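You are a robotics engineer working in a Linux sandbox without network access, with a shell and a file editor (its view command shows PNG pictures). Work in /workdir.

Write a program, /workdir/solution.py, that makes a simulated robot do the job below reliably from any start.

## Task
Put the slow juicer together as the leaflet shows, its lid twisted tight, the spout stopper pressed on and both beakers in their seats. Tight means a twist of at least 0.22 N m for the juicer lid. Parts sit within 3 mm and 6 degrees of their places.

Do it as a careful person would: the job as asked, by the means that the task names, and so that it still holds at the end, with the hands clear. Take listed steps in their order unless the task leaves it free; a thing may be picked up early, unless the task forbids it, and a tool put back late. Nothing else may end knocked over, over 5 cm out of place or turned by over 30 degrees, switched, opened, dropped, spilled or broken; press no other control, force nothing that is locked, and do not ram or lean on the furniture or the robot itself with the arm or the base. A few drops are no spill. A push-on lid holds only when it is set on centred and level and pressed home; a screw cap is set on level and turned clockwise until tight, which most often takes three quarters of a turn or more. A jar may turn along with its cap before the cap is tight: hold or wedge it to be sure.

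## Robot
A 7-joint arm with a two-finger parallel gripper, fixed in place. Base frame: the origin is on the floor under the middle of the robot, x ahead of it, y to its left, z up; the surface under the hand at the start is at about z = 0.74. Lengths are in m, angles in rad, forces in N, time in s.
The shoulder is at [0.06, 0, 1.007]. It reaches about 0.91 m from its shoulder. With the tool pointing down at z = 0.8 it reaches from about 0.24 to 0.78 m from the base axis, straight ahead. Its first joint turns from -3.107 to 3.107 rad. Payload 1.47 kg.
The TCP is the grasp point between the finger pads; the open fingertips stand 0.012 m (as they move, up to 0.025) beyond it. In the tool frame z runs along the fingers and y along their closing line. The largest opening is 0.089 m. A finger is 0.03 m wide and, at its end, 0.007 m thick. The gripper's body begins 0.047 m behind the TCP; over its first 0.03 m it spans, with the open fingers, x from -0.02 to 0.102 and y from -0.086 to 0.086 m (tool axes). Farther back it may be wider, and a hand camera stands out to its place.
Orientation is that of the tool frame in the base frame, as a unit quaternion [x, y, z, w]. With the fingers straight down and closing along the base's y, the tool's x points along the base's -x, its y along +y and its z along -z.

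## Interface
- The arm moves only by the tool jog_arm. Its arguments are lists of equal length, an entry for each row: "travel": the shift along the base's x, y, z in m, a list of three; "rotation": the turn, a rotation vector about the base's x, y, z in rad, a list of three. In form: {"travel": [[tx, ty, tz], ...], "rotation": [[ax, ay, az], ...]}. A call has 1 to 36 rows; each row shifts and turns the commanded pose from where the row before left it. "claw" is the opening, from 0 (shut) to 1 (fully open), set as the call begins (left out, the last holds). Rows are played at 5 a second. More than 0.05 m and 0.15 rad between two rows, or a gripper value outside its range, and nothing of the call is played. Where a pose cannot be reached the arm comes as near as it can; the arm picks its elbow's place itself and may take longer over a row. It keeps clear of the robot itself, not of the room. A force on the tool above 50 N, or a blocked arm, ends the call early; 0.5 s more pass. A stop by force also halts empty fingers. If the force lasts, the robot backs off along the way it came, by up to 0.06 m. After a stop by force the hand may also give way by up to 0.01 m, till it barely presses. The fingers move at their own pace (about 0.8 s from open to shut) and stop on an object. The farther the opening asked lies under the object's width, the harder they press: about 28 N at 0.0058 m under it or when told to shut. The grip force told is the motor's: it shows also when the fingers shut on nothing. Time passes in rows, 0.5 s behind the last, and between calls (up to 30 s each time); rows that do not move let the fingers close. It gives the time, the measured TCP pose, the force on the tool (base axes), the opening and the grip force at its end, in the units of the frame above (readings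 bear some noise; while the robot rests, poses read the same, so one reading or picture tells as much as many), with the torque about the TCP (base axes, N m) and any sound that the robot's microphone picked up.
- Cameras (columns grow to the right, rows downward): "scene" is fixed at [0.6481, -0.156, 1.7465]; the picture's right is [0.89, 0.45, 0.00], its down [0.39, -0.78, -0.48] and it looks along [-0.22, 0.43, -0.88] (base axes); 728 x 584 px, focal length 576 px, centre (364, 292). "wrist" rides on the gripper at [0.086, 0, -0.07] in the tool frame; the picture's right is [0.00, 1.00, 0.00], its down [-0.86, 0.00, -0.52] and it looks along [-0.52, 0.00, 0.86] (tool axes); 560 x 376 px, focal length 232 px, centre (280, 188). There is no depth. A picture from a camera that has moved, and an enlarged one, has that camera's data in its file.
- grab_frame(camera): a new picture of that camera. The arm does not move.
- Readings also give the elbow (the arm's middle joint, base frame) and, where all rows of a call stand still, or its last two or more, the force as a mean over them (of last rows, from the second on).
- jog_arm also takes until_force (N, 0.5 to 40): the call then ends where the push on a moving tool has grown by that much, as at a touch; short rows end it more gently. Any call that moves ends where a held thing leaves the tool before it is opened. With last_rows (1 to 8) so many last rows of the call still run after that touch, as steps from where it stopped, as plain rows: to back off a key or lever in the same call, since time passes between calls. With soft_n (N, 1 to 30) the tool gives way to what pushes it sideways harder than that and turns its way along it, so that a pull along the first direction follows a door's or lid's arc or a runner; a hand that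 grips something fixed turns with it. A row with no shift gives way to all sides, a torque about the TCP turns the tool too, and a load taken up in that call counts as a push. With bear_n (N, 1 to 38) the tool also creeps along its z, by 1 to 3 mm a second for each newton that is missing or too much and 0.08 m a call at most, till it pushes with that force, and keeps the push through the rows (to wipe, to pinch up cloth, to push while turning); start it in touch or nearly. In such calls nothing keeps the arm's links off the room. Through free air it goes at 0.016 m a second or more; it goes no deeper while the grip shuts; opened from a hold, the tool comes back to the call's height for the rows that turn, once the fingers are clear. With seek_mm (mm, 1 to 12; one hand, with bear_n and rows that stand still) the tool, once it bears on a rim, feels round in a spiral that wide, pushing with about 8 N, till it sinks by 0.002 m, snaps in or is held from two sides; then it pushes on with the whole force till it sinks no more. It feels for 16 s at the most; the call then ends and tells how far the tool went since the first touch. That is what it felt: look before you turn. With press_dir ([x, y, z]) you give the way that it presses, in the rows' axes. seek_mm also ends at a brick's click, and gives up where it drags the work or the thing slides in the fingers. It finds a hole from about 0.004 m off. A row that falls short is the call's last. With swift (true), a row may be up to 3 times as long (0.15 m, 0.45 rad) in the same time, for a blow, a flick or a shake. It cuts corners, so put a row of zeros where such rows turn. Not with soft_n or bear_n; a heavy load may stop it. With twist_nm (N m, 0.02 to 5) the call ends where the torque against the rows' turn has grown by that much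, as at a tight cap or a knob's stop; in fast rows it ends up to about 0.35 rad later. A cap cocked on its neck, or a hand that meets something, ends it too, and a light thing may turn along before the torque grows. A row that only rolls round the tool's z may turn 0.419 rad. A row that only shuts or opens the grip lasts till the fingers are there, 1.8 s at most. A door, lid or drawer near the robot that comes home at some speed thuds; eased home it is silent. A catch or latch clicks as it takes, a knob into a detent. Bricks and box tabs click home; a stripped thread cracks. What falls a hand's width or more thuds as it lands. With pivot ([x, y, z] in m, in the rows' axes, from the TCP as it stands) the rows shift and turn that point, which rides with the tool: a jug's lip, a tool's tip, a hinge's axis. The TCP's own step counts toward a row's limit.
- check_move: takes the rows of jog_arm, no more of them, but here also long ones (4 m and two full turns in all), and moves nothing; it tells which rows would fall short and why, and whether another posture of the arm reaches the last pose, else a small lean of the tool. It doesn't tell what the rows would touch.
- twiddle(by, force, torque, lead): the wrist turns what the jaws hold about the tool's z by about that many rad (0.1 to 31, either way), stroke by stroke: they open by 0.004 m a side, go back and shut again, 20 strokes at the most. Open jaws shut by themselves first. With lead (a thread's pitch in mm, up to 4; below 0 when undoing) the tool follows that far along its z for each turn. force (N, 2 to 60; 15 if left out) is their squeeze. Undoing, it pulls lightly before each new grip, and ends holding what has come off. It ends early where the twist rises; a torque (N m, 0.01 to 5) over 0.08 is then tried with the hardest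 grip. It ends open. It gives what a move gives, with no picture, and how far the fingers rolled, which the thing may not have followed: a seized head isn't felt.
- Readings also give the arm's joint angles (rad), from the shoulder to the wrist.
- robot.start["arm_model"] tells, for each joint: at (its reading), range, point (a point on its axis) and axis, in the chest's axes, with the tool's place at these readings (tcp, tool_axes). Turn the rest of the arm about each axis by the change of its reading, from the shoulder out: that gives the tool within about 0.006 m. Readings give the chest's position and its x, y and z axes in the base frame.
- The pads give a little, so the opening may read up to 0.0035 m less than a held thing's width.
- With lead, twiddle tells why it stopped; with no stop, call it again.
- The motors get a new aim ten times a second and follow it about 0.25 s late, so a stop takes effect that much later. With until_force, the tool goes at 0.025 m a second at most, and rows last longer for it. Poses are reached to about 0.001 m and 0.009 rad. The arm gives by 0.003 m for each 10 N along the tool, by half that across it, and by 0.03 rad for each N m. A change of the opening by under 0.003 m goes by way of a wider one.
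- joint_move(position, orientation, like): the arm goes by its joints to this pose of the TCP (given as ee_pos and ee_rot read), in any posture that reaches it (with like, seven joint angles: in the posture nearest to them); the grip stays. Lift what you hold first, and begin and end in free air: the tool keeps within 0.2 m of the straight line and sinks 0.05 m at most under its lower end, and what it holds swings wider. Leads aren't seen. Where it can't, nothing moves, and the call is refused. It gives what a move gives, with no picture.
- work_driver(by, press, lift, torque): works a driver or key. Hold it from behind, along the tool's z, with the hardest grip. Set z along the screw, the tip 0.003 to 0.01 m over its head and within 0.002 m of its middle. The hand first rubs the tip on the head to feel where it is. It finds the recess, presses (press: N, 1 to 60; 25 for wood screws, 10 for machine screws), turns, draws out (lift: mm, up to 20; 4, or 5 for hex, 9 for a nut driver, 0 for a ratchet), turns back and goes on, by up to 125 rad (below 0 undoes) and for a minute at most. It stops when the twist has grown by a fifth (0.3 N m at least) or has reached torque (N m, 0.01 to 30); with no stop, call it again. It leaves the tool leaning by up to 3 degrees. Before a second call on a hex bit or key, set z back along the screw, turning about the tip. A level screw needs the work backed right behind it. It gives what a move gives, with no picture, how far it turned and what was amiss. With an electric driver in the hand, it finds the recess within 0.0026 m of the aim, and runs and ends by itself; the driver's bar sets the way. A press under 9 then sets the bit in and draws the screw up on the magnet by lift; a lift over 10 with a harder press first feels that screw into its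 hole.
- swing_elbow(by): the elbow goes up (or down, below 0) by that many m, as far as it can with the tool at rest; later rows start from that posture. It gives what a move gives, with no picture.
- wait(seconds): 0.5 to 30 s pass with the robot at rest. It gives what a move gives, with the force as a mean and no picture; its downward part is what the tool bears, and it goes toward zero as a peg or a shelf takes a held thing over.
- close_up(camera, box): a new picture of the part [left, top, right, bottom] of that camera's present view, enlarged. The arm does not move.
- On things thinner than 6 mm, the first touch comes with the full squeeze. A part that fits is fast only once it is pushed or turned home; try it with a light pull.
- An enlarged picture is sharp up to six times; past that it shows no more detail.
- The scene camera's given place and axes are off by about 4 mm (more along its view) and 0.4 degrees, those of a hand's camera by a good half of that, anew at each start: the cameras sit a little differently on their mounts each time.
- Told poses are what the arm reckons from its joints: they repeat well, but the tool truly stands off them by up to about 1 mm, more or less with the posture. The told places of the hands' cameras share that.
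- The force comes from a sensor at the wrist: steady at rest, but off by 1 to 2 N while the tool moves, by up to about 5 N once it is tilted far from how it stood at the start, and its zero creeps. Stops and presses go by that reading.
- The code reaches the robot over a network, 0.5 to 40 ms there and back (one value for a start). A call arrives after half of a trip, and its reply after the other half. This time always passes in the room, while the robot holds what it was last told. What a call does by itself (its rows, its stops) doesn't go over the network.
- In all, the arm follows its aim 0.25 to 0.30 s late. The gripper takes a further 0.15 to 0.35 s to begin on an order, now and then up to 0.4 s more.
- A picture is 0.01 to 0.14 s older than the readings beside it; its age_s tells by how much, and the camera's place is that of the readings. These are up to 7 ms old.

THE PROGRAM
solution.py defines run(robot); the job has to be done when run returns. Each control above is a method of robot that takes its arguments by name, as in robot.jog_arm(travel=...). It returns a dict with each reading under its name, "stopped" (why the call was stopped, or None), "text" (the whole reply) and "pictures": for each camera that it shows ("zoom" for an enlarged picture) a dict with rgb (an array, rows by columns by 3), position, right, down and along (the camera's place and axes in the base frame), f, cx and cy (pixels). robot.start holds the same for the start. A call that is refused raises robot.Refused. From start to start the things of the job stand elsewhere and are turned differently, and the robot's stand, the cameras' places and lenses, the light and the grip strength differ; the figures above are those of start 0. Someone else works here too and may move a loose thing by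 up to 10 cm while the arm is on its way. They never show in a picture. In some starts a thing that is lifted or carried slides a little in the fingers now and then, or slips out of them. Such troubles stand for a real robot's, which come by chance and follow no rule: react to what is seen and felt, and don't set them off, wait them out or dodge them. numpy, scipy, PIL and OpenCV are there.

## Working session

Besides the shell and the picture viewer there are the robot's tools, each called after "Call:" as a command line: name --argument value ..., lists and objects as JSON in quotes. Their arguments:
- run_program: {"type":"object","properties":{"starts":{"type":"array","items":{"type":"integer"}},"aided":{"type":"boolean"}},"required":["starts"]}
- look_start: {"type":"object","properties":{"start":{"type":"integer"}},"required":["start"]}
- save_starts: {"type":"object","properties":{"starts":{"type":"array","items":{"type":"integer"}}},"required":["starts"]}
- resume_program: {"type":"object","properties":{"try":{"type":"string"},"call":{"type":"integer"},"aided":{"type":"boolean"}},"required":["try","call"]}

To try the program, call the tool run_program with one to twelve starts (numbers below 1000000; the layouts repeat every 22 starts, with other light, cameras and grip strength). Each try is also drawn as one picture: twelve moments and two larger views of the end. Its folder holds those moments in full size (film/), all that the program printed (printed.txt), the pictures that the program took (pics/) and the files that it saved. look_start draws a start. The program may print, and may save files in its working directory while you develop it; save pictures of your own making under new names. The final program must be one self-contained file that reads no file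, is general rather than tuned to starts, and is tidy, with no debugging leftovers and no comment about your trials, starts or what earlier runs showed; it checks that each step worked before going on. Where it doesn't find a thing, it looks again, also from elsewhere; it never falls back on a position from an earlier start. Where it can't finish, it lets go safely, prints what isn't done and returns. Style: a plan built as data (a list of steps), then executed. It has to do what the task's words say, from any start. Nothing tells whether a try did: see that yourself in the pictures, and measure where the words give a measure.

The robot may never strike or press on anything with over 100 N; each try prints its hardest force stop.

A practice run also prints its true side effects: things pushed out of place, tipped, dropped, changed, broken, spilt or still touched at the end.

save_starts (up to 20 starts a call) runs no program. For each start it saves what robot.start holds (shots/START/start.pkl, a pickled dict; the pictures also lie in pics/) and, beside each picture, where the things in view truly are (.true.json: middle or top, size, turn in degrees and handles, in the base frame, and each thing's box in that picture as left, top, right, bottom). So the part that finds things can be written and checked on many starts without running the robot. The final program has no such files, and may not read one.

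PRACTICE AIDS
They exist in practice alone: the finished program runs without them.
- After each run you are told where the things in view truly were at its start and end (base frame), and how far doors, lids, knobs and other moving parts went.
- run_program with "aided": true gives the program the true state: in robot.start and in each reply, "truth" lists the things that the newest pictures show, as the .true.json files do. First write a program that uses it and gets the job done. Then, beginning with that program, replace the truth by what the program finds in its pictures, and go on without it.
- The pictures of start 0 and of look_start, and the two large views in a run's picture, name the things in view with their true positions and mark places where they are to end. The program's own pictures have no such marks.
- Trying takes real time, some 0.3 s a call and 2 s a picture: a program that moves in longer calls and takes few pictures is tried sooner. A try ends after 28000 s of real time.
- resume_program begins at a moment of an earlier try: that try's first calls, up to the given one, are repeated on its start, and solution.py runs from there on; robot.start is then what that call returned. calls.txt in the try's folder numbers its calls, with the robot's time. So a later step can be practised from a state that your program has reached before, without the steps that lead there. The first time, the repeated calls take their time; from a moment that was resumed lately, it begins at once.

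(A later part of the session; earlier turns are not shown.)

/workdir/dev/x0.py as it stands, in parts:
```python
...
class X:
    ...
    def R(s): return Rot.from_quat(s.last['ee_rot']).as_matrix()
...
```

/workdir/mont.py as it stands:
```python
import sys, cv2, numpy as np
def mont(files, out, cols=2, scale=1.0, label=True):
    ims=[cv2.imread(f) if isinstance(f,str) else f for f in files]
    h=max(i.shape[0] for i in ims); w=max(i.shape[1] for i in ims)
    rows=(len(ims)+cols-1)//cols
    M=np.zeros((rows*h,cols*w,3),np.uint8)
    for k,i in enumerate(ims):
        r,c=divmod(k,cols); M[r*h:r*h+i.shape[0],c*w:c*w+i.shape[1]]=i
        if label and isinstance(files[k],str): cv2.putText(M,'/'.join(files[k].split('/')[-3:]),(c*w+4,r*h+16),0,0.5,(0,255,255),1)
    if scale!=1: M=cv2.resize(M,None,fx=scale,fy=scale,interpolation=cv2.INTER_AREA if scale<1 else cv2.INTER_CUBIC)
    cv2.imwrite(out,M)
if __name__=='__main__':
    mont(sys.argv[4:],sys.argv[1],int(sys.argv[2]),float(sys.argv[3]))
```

View /workdir/tmp/a.png

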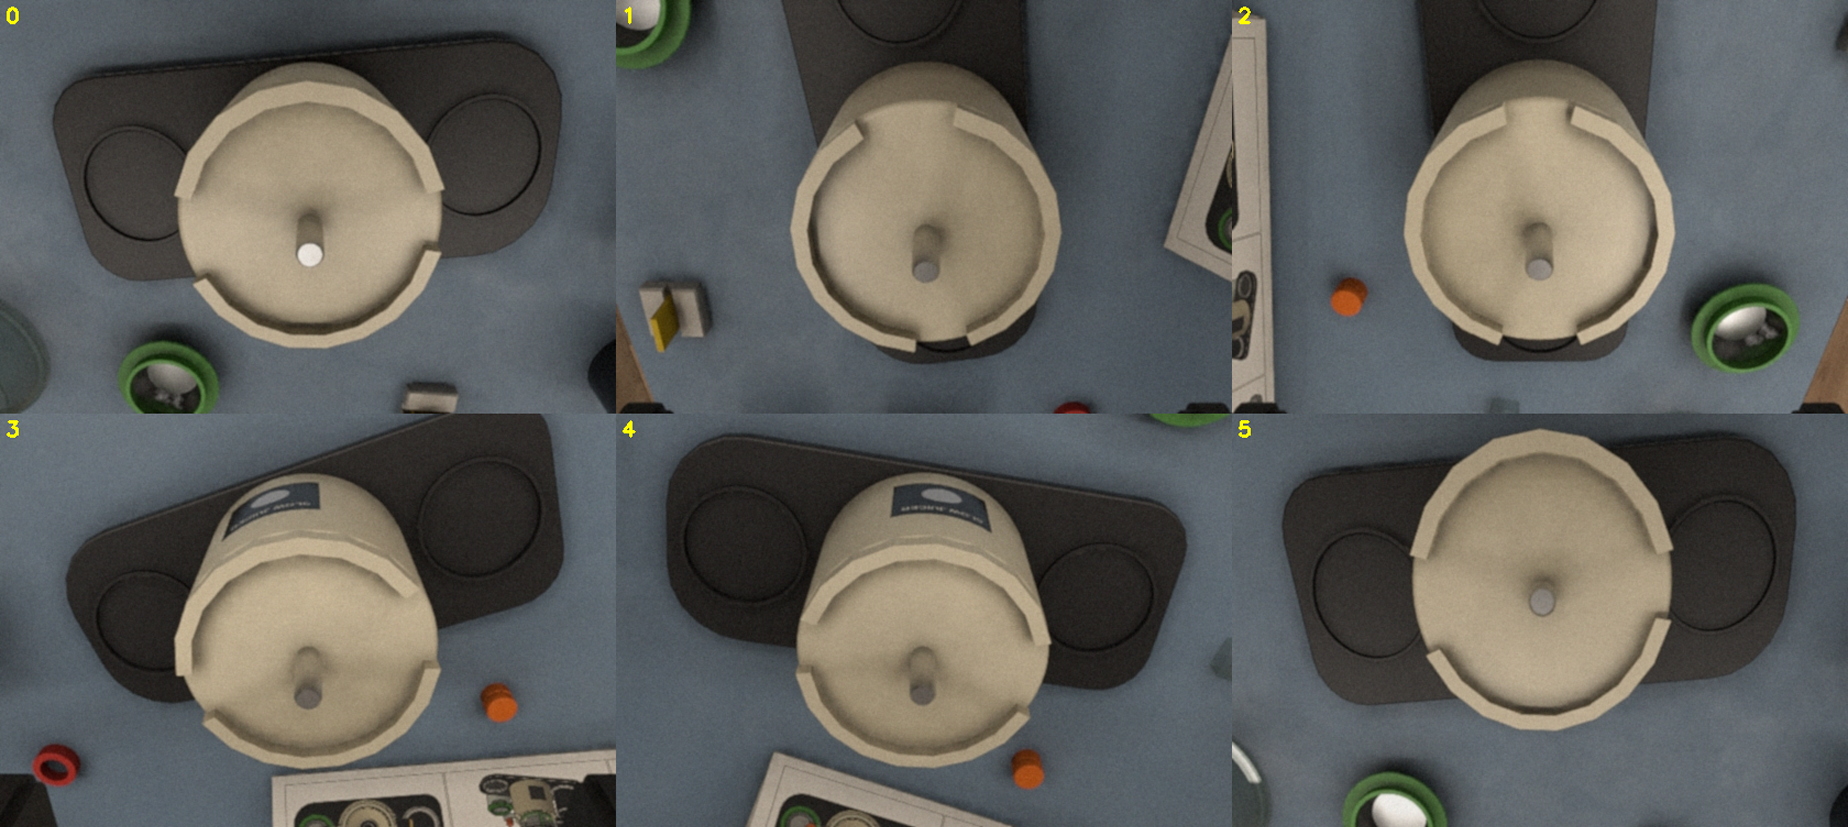

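View /workdir/tmp/b.png

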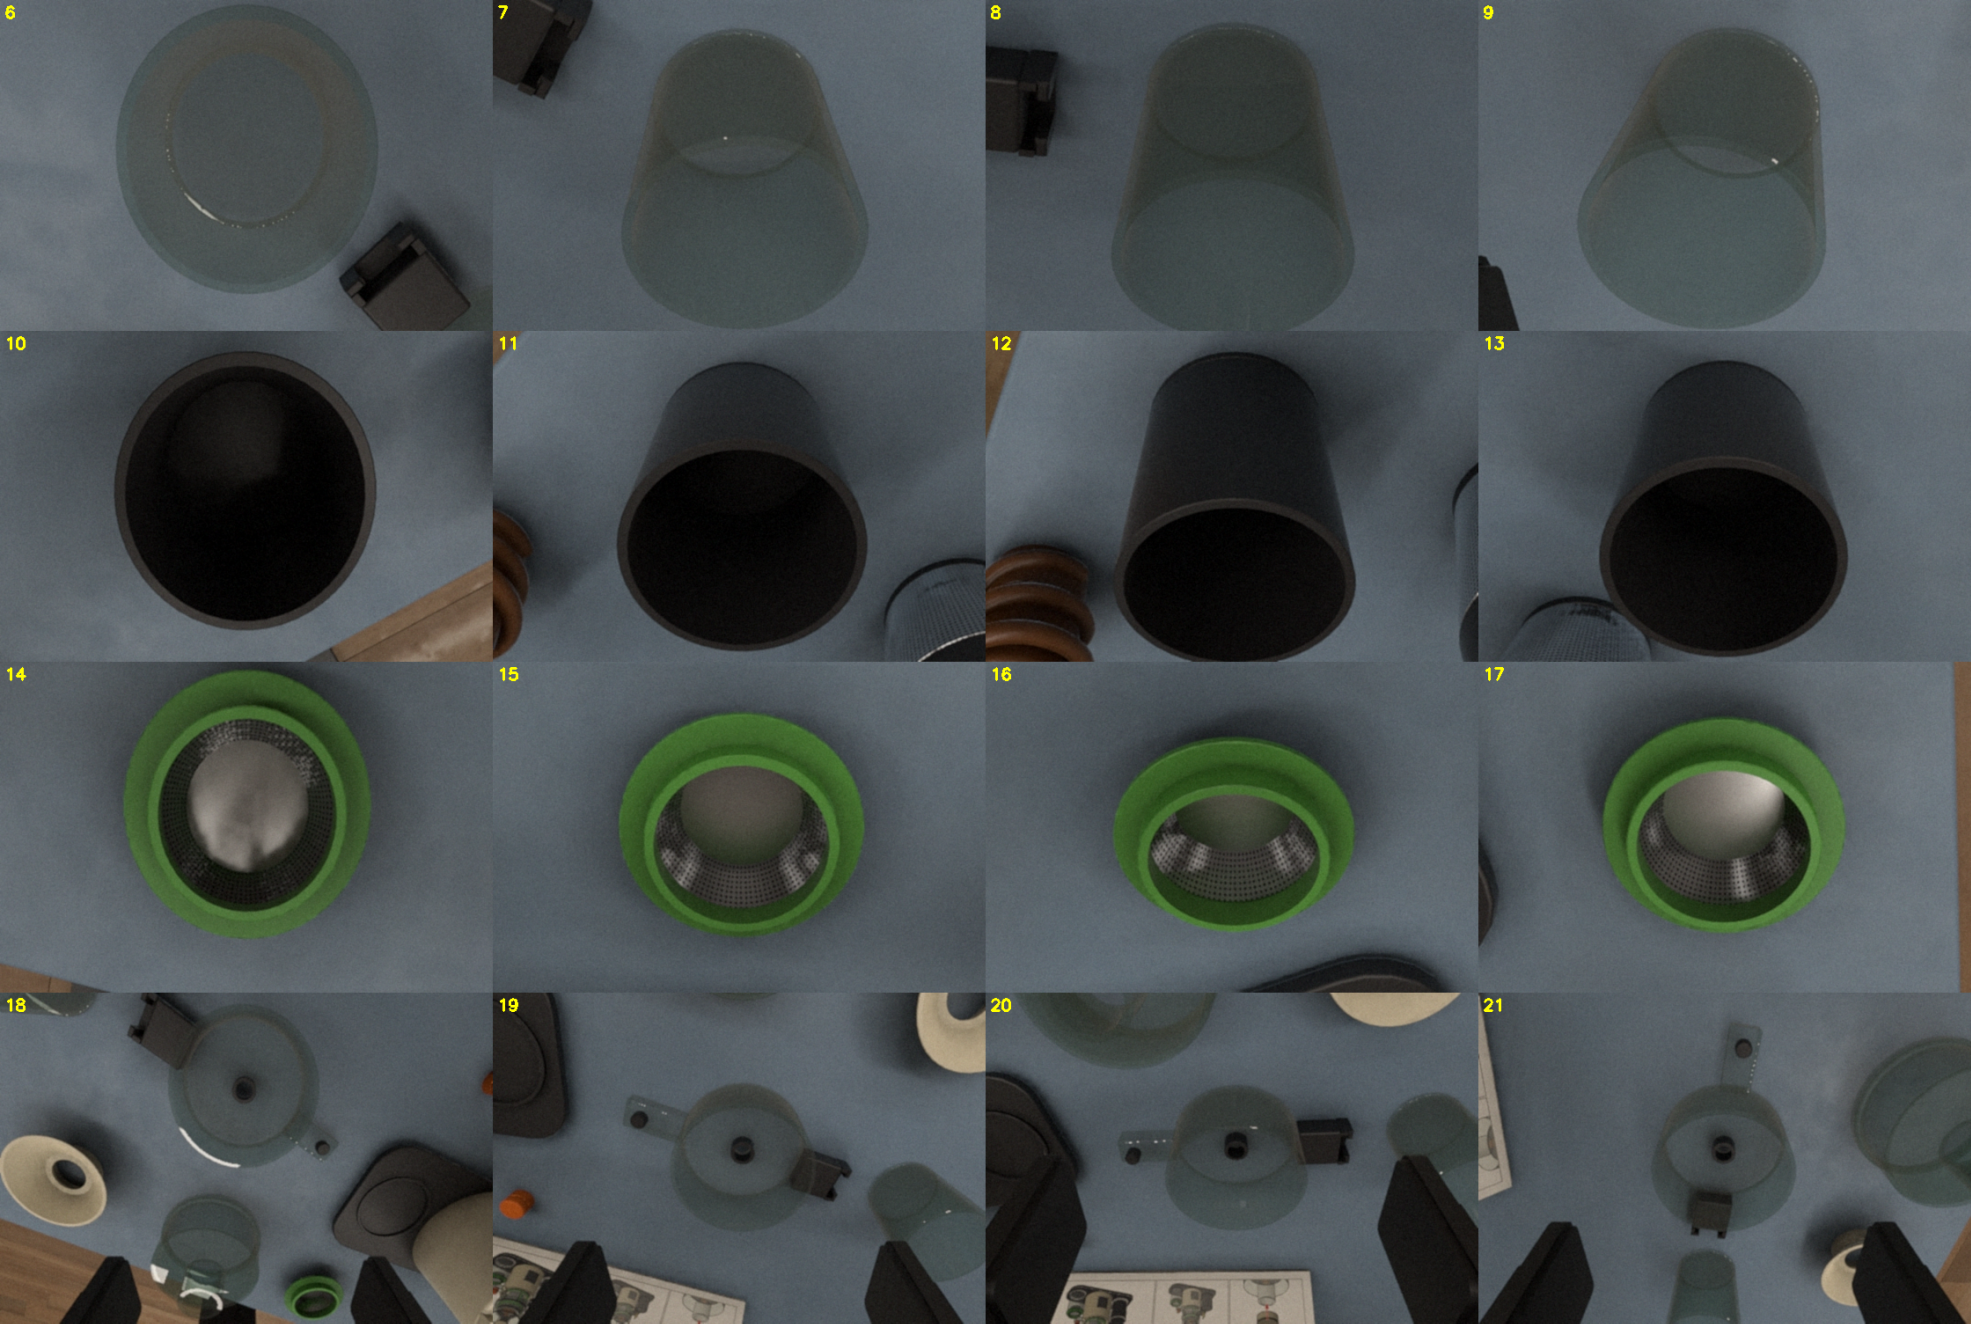

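View /workdir/tmp/c.png

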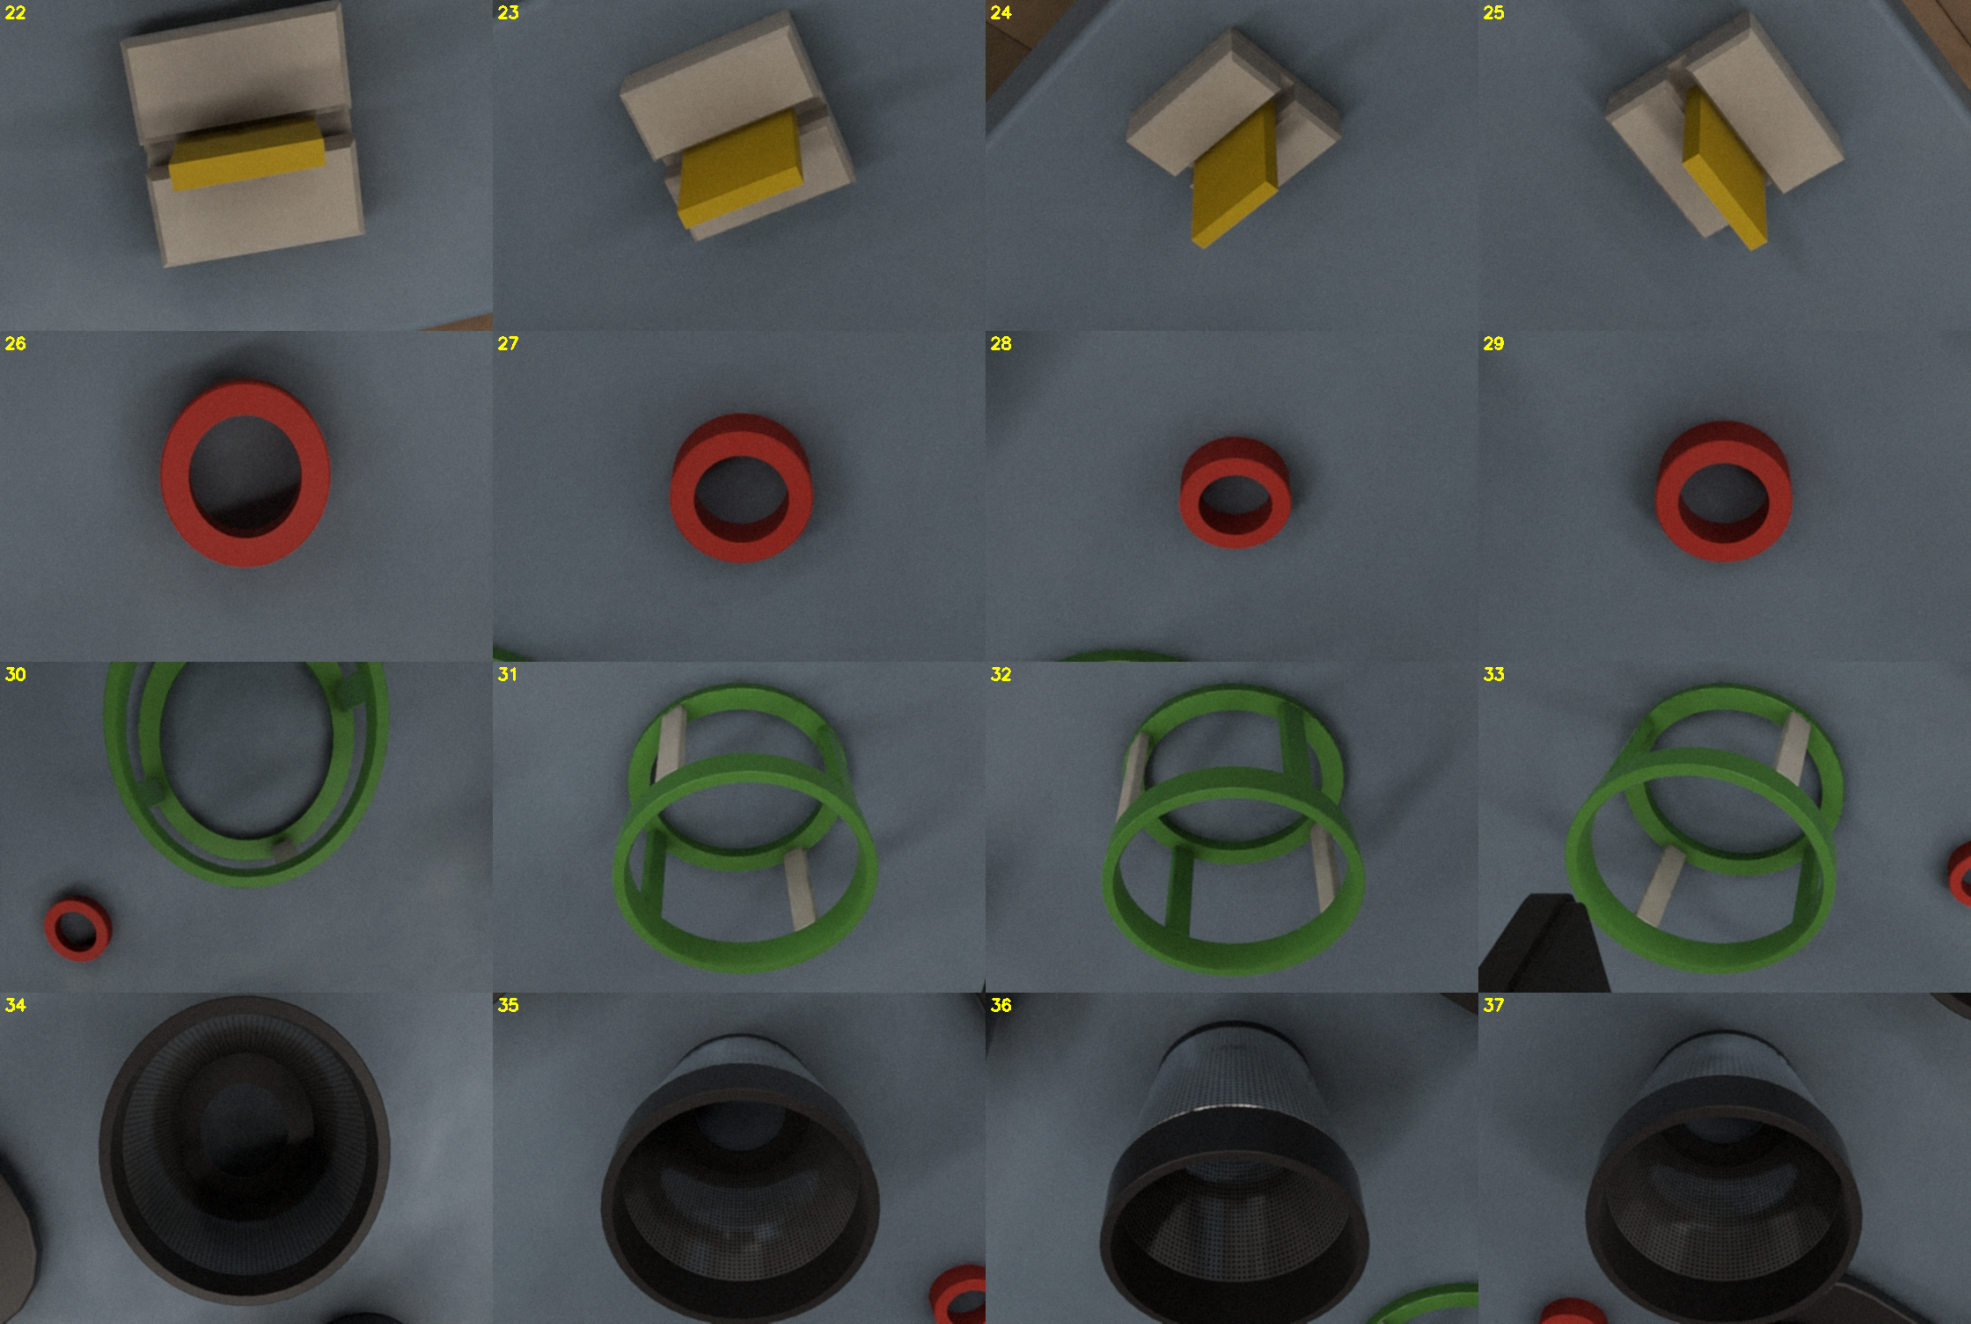

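View /workdir/tmp/d.png

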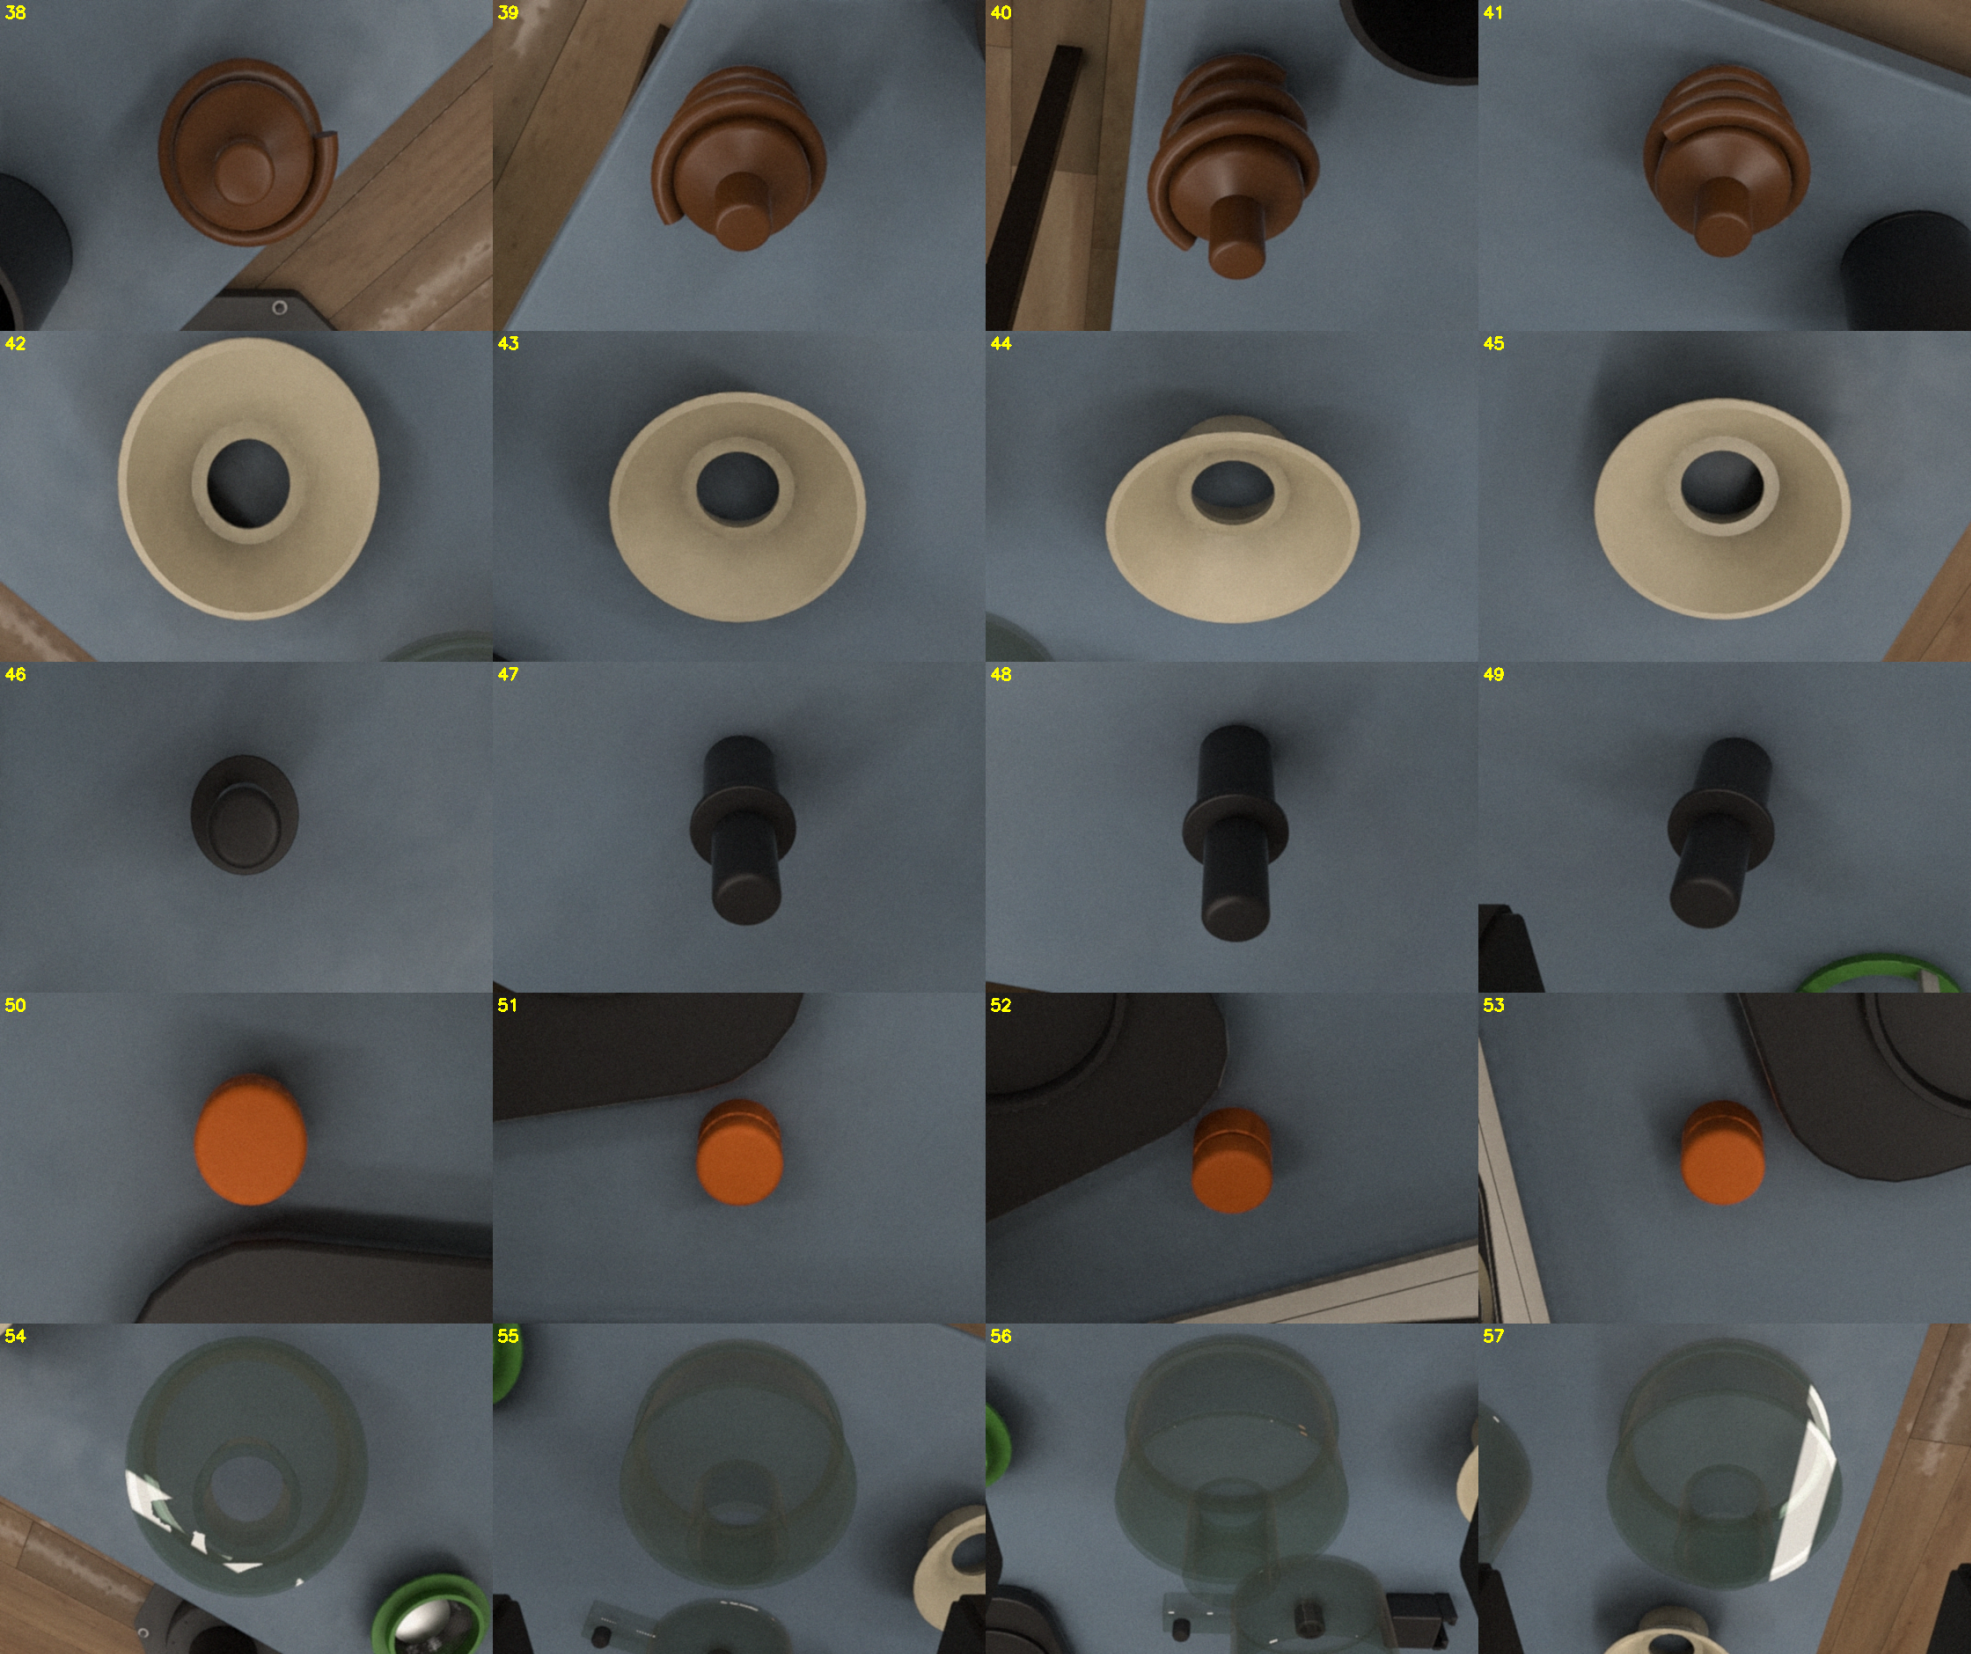

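```bash
cd /workdir
cat > dev/geom.py <<'EOF'
# ---------------------------------------------------------------- geometry

MM = 1e-3
UP = np.array([0.0, 0.0, 1.0])


def unit(v):
    return v / np.maximum(np.linalg.norm(v, axis=-1, keepdims=True), 1e-12)


def turn(rotvec):
    return Rotation.from_rotvec(rotvec).as_matrix()


def rotvec(R):
    return Rotation.from_matrix(R).as_rotvec()


def wrap(angle):
    return (angle + np.pi) % (2 * np.pi) - np.pi


def pose(position=(0, 0, 0), R=np.eye(3)):
    T = np.eye(4)
    T[:3, :3], T[:3, 3] = R, position
    return T


def upright(position, yaw=0.0):
    return pose(position, turn([0, 0, yaw]))


def inverse(T):
    return pose(-T[:3, :3].T @ T[:3, 3], T[:3, :3].T)


def apply(T, points):
    return np.asarray(points) @ T[:3, :3].T + T[:3, 3]


def shifted(T, offset):
    return pose(T[:3, 3] + offset, T[:3, :3])


def nudged(T, change, frame):
    """T after a shift and a turn (six numbers) given in the axes of frame, about its origin."""
    return frame @ pose(change[:3], turn(change[3:])) @ inverse(frame) @ T


def yaw_of(T):
    return float(np.arctan2(T[1, 0], T[0, 0]))


def lean_of(T):
    return float(np.arccos(np.clip(T[2, 2], -1, 1)))


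class Outline:
    """A counter-clockwise polygon (given in mm) with a table of signed distances."""

    def __init__(self, corners):
        self.points = p = np.array(corners, float) * MM
        along = np.roll(p, -1, 0) - p
        self.normals = unit(np.c_[along[:, 1], -along[:, 0]])
        self.sharp = np.sum(self.normals * np.roll(self.normals, 1, 0), 1) < np.cos(np.radians(50))
        self.cell = max(0.2 * MM, np.ptp(p, axis=0).max() / 600)
        self.low, self.high = p.min(0) - 10 * MM, p.max(0) + 10 * MM
        self.table = None

    def distance(self, q):
        if self.table is None:
            width, height = ((self.high - self.low) / self.cell).astype(int) + 2
            inside = np.zeros((height, width), np.uint8)
            cv2.fillPoly(inside, [np.round((self.points - self.low) / self.cell * 16).astype(np.int32)], 1, shift=4)
            spread = [cv2.distanceTransform(m, cv2.DIST_L2, cv2.DIST_MASK_PRECISE) for m in (1 - inside, inside)]
            self.table = (spread[0] - spread[1] + inside) * self.cell
        near = np.clip(q, self.low, self.high)
        index = np.round((near - self.low) / self.cell).astype(int)
        return self.table[index[..., 1], index[..., 0]] + np.linalg.norm(q - near, axis=-1)


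class Turned:
    """A solid of revolution about an upright axis; its section is given as (radius, height) in mm."""

    def __init__(self, section, x=0.0, clear=False, drawn=True):
        self.outline = Outline(section)
        self.centre = np.array([x * MM, 0.0, 0.0])
        self.clear, self.drawn = clear, drawn
        self.solid = Outline([(r if r > 0 else -9, z) for r, z in section])

    def distance(self, points):
        p = points - self.centre
        return self.solid.distance(np.stack([np.hypot(p[..., 0], p[..., 1]), p[..., 2]], -1))

    def surface(self, step):
        out = []
        corners = self.outline.points
        for a, b in zip(corners, np.roll(corners, -1, 0)):
            for r, z in np.linspace(a, b, int(np.linalg.norm(b - a) / step) + 1, endpoint=False):
                t = np.linspace(0, 2 * np.pi, int(2 * np.pi * r / step) + 1, endpoint=False)
                out.append(np.c_[r * np.cos(t), r * np.sin(t), np.full(len(t), z)])
        return np.concatenate(out) + self.centre

    def edges(self, eye, step):
        """Points and tangents of the creases and outlines that an eye at this place can expect."""
        eye = eye - self.centre
        corners, normals = self.outline.points, self.outline.normals
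        points, tangents = [], []
        for i, (r, z) in enumerate(corners):
            if r > 0:
                t = np.linspace(0, 2 * np.pi, max(24, int(2 * np.pi * r / step)), endpoint=False)
                out = np.c_[np.cos(t), np.sin(t), np.zeros(len(t))]
                p = r * out + z * UP
                a, b = (np.sum((n[0] * out + n[1] * UP) * (eye - p), 1) for n in (normals[i - 1], normals[i]))
                keep = (a * b < 0) | (self.outline.sharp[i] & (self.clear | (a > 0)))
                points.append(p[keep])
                tangents.append(np.cross(UP, out[keep]))
            (r2, z2), (nr, nz) = corners[(i + 1) % len(corners)], normals[i]
            if nr > 0.05:
                cos = (nr * r + nz * (z - eye[2])) / (nr * np.hypot(eye[0], eye[1]) + 1e-9)
                count = int(np.hypot(r2 - r, z2 - z) / step)
                for side in (-1, 1) if abs(cos) < 1 and count else ():
                    t = np.arctan2(eye[1], eye[0]) + side * np.arccos(cos)
                    a, b = (np.array([q * np.cos(t), q * np.sin(t), h]) for q, h in ((r, z), (r2, z2)))
                    points.append(a + np.outer((np.arange(count) + 0.5) / count, b - a))
                    tangents.append(np.tile(unit(b - a), (count, 1)))
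        return np.concatenate(points) + self.centre, np.concatenate(tangents)


class Prism:
    """An upright prism over a polygon, between two heights (all in mm)."""

    def __init__(self, corners, bottom, top, clear=False, drawn=True):
        self.outline = Outline(corners)
        self.bottom, self.top = bottom * MM, top * MM
        self.clear, self.drawn = clear, drawn

    def distance(self, points):
        a = self.outline.distance(points[..., :2])
        b = np.maximum(self.bottom - points[..., 2], points[..., 2] - self.top)
        return np.minimum(np.maximum(a, b), 0) + np.hypot(np.maximum(a, 0), np.maximum(b, 0))

    def surface(self, step):
        corners = self.outline.points
        rim = np.concatenate([np.linspace(a, b, int(np.linalg.norm(b - a) / step) + 1, endpoint=False)
                              for a, b in zip(corners, np.roll(corners, -1, 0))])
        grid = np.stack(np.meshgrid(*(np.arange(a, b, step) + step / 2 for a, b in
                                      zip(corners.min(0), corners.max(0)))), -1).reshape(-1, 2)
        grid = grid[self.outline.distance(grid) < 0]
        layers = [(rim, z) for z in np.linspace(self.bottom, self.top, int((self.top - self.bottom) / step) + 2)]
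        return np.concatenate([np.c_[xy, np.full(len(xy), z)] for xy, z in
                               layers + [(grid, self.bottom), (grid, self.top)]])

    def edges(self, eye, step):
        corners, normals = self.outline.points, self.outline.normals
        facing = np.sum(normals * (eye[:2] - corners), 1) > 0
        lines = []
        for i, (a, b) in enumerate(zip(corners, np.roll(corners, -1, 0))):
            for z, seen in ((self.top, eye[2] > self.top), (self.bottom, eye[2] < self.bottom)):
                if seen or facing[i] or self.clear:
                    lines.append((np.r_[a, z], np.r_[b, z]))
            if facing[i] != facing[i - 1] or (self.outline.sharp[i] and (facing[i] or self.clear)):
                lines.append((np.r_[a, self.bottom], np.r_[a, self.top]))
        points, tangents = [np.zeros((0, 3))], [np.zeros((0, 3))]
        for a, b in lines:
            count = max(1, int(np.linalg.norm(b - a) / step))
            points.append(a + np.outer((np.arange(count) + 0.5) / count, b - a))
            tangents.append(np.tile(unit(b - a), (count, 1)))
        return np.concatenate(points), np.concatenate(tangents)


def block(x0, x1, y0, y1, bottom, top, **look):
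    return Prism([(x0, y0), (x1, y0), (x1, y1), (x0, y1)], bottom, top, **look)


class Shape:
    """A rigid thing made of solids."""

    def __init__(self, *solids):
        self.solids = solids
        self._surfaces = {}
        points = self.surface(8 * MM)
        self.middle = (points.min(0) + points.max(0)) / 2
        self.radius = float(np.linalg.norm(points - self.middle, axis=1).max())
        self.height = float(points[:, 2].max())

    def surface(self, step):
        if step not in self._surfaces:
            self._surfaces[step] = np.concatenate([s.surface(step) for s in self.solids])
        return self._surfaces[step]

    def distance(self, points):
        return np.min([s.distance(points) for s in self.solids], 0)

    def edges(self, eye, step):
        points, tangents = (np.concatenate(a) for a in zip(*(s.edges(eye, step) for s in self.solids if s.drawn)))
        return points, tangents

    def hides(self, points, eye, margin):
        """Which points are hidden from the eye by the opaque solids, grown by margin."""
        opaque = [s for s in self.solids if not s.clear]
        hidden = np.zeros(len(points), bool)
        ways, lengths = unit(eye - points), np.linalg.norm(eye - points, axis=1)
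        gone = np.full(len(points), 0.5 * MM)
        end = np.minimum(lengths - 5 * MM, np.linalg.norm(points - self.middle, axis=1) + self.radius)
        busy = np.arange(len(points) if opaque else 0)
        while len(busy):
            at = points[busy] + ways[busy] * gone[busy, None]
            room = np.min([s.distance(at) for s in opaque], 0) - margin
            hidden[busy] = room < 0
            gone[busy] += np.maximum(0.7 * room, 1.0 * MM)
            busy = busy[(room >= 0) & (gone[busy] < end[busy])]
        return hidden

EOF
cat > dev/head.py <<'EOF'
import cv2
import numpy as np
from scipy.spatial.transform import Rotation
EOF
cat > dev/lib.py <<'EOF'
import os,sys,pickle,json,glob
def load(*names):
    g={}
    for n in ('head',)+names:
        f=f'/workdir/dev/{n}.py'; exec(compile(open(f).read(),f,'exec'),g)
    return g
EOF
python3 - <<'EOF'
import pickle,numpy as np
from scipy.spatial.transform import Rotation as R
np.set_printoptions(precision=2,suppress=True,linewidth=200)
L=pickle.load(open('/workdir/runs/004_start1/views.pkl','rb'))
A=[];b=[]
for l in L:
    c=l['full']; Rc=np.c_[c['right'],c['down'],c['along']]
    t=np.arctan2(0.5172,0.8559); M=np.array([[0,1,0],[-np.cos(t),0,-np.sin(t)],[-np.sin(t),0,np.cos(t)]]).T
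    Rt=Rc@M.T
    p=np.array(l['ee_pos']); d=(c['position']-p-Rt@[0.0856,0,-0.0693])*1e3
    a=np.arctan2(p[1],p[0]-0.06); Rz=R.from_rotvec([0,0,-a]).as_matrix()
    A.append(np.r_[p,d,Rz@d,R.from_matrix(Rt@R.from_quat(l['ee_rot']).as_matrix().T).as_rotvec()*1e3,(l['pic']['position']-c['position'])*1e3])
A=np.array(A); print(A[::3]); print(A.std(0), A.mean(0))
EOF
```

```text
[[ 0.44  0.4   1.04  0.4   0.36  0.13  0.54 -0.04  0.13 -0.09  0.17  0.43 -0.1  -0.2   0.  ]
 [ 0.39  0.36  1.04  0.52  0.23 -0.    0.52 -0.23 -0.    0.29  1.74 -2.22  0.    0.    0.  ]
 [ 0.14  0.68  0.93  0.37  0.43  0.31  0.47 -0.31  0.31  0.54  0.23 -0.54  0.    0.    0.3 ]
 [ 0.18  0.67  0.93  0.62  0.52 -0.05  0.62 -0.52 -0.05 -0.11 -0.57 -1.71  0.1   0.    0.  ]
 [ 0.41  0.16  0.93  0.15  0.39 -0.16  0.3   0.29 -0.16  0.39 -0.67 -1.68  0.    0.    0.  ]
 [ 0.24  0.34  0.93  0.4   0.21  0.1   0.38 -0.26  0.1  -0.68  0.04 -0.22  0.    0.    0.  ]
 [ 0.24  0.57  0.93  0.06  0.69 -0.01  0.68  0.15 -0.01 -0.13  2.01 -1.38 -0.1   0.   -0.2 ]
 [ 0.29  0.58  0.93  0.44  0.16  0.13  0.31 -0.36  0.13  0.57 -0.99  0.33  0.    0.    0.  ]
 [ 0.26  0.21  0.93  0.51  0.3   0.11  0.57 -0.16  0.11 -0.88 -0.55 -0.28  0.    0.    0.  ]
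 [ 0.65  0.31  0.93  0.45  0.65 -0.07  0.7   0.36 -0.07  0.2  -0.45 -1.56  0.    0.    0.  ]
 [ 0.7   0.23  0.93  0.35  0.8  -0.06  0.6   0.64 -0.06  0.99  0.19 -0.67  0.    0.    0.  ]
 [ 0.71  0.19  0.93  0.51  0.6   0.31  0.66  0.43  0.31  0.38 -0.04 -1.29  0.1   0.    0.1 ]
 [ 0.48  0.24  0.93  0.32  0.36 -0.41  0.46  0.16 -0.41  1.28 -0.41 -0.37 -0.1  -0.1  -0.3 ]
 [ 0.53  0.01  0.93 -0.26  0.42 -0.27 -0.25  0.43 -0.27  0.32  1.59 -1.04 -0.2   0.   -0.5 ]
 [ 0.06  0.55  0.93  0.23  0.4  -0.01  0.41 -0.23 -0.01  0.1   0.16 -1.32  0.    0.    0.  ]
 [ 0.11  0.58  0.93  0.61  0.66  0.01  0.71 -0.55  0.01 -1.41 -0.56  0.32  0.    0.    0.  ]
 [ 0.69  0.16  0.93  0.09  0.46 -0.27  0.2   0.42 -0.27  1.58  1.21 -1.96  0.    0.    0.1 ]
 [ 0.43  0.54  0.96  0.25  0.42 -0.15  0.49  0.04 -0.15  1.2   1.79 -1.11 -0.1   0.   -0.1 ]
 [ 0.15  0.43  0.93  0.05  0.5  -0.17  0.5   0.05 -0.17 -0.7   1.42 -0.55  0.   -0.1  -0.2 ]
 [ 0.2   0.45  0.93  0.52  0.25 -0.16  0.39 -0.42 -0.16  0.17  0.75  0.12 -0.1  -0.1  -0.1 ]]
[0.21 0.19 0.04 0.19 0.18 0.18 0.2  0.36 0.18 0.85 0.84 0.79 0.06 0.06 0.12] [ 0.4   0.33  0.95  0.35  0.44 -0.04  0.47  0.07 -0.04  0.13  0.39 -1.02 -0.01 -0.01 -0.04]
```

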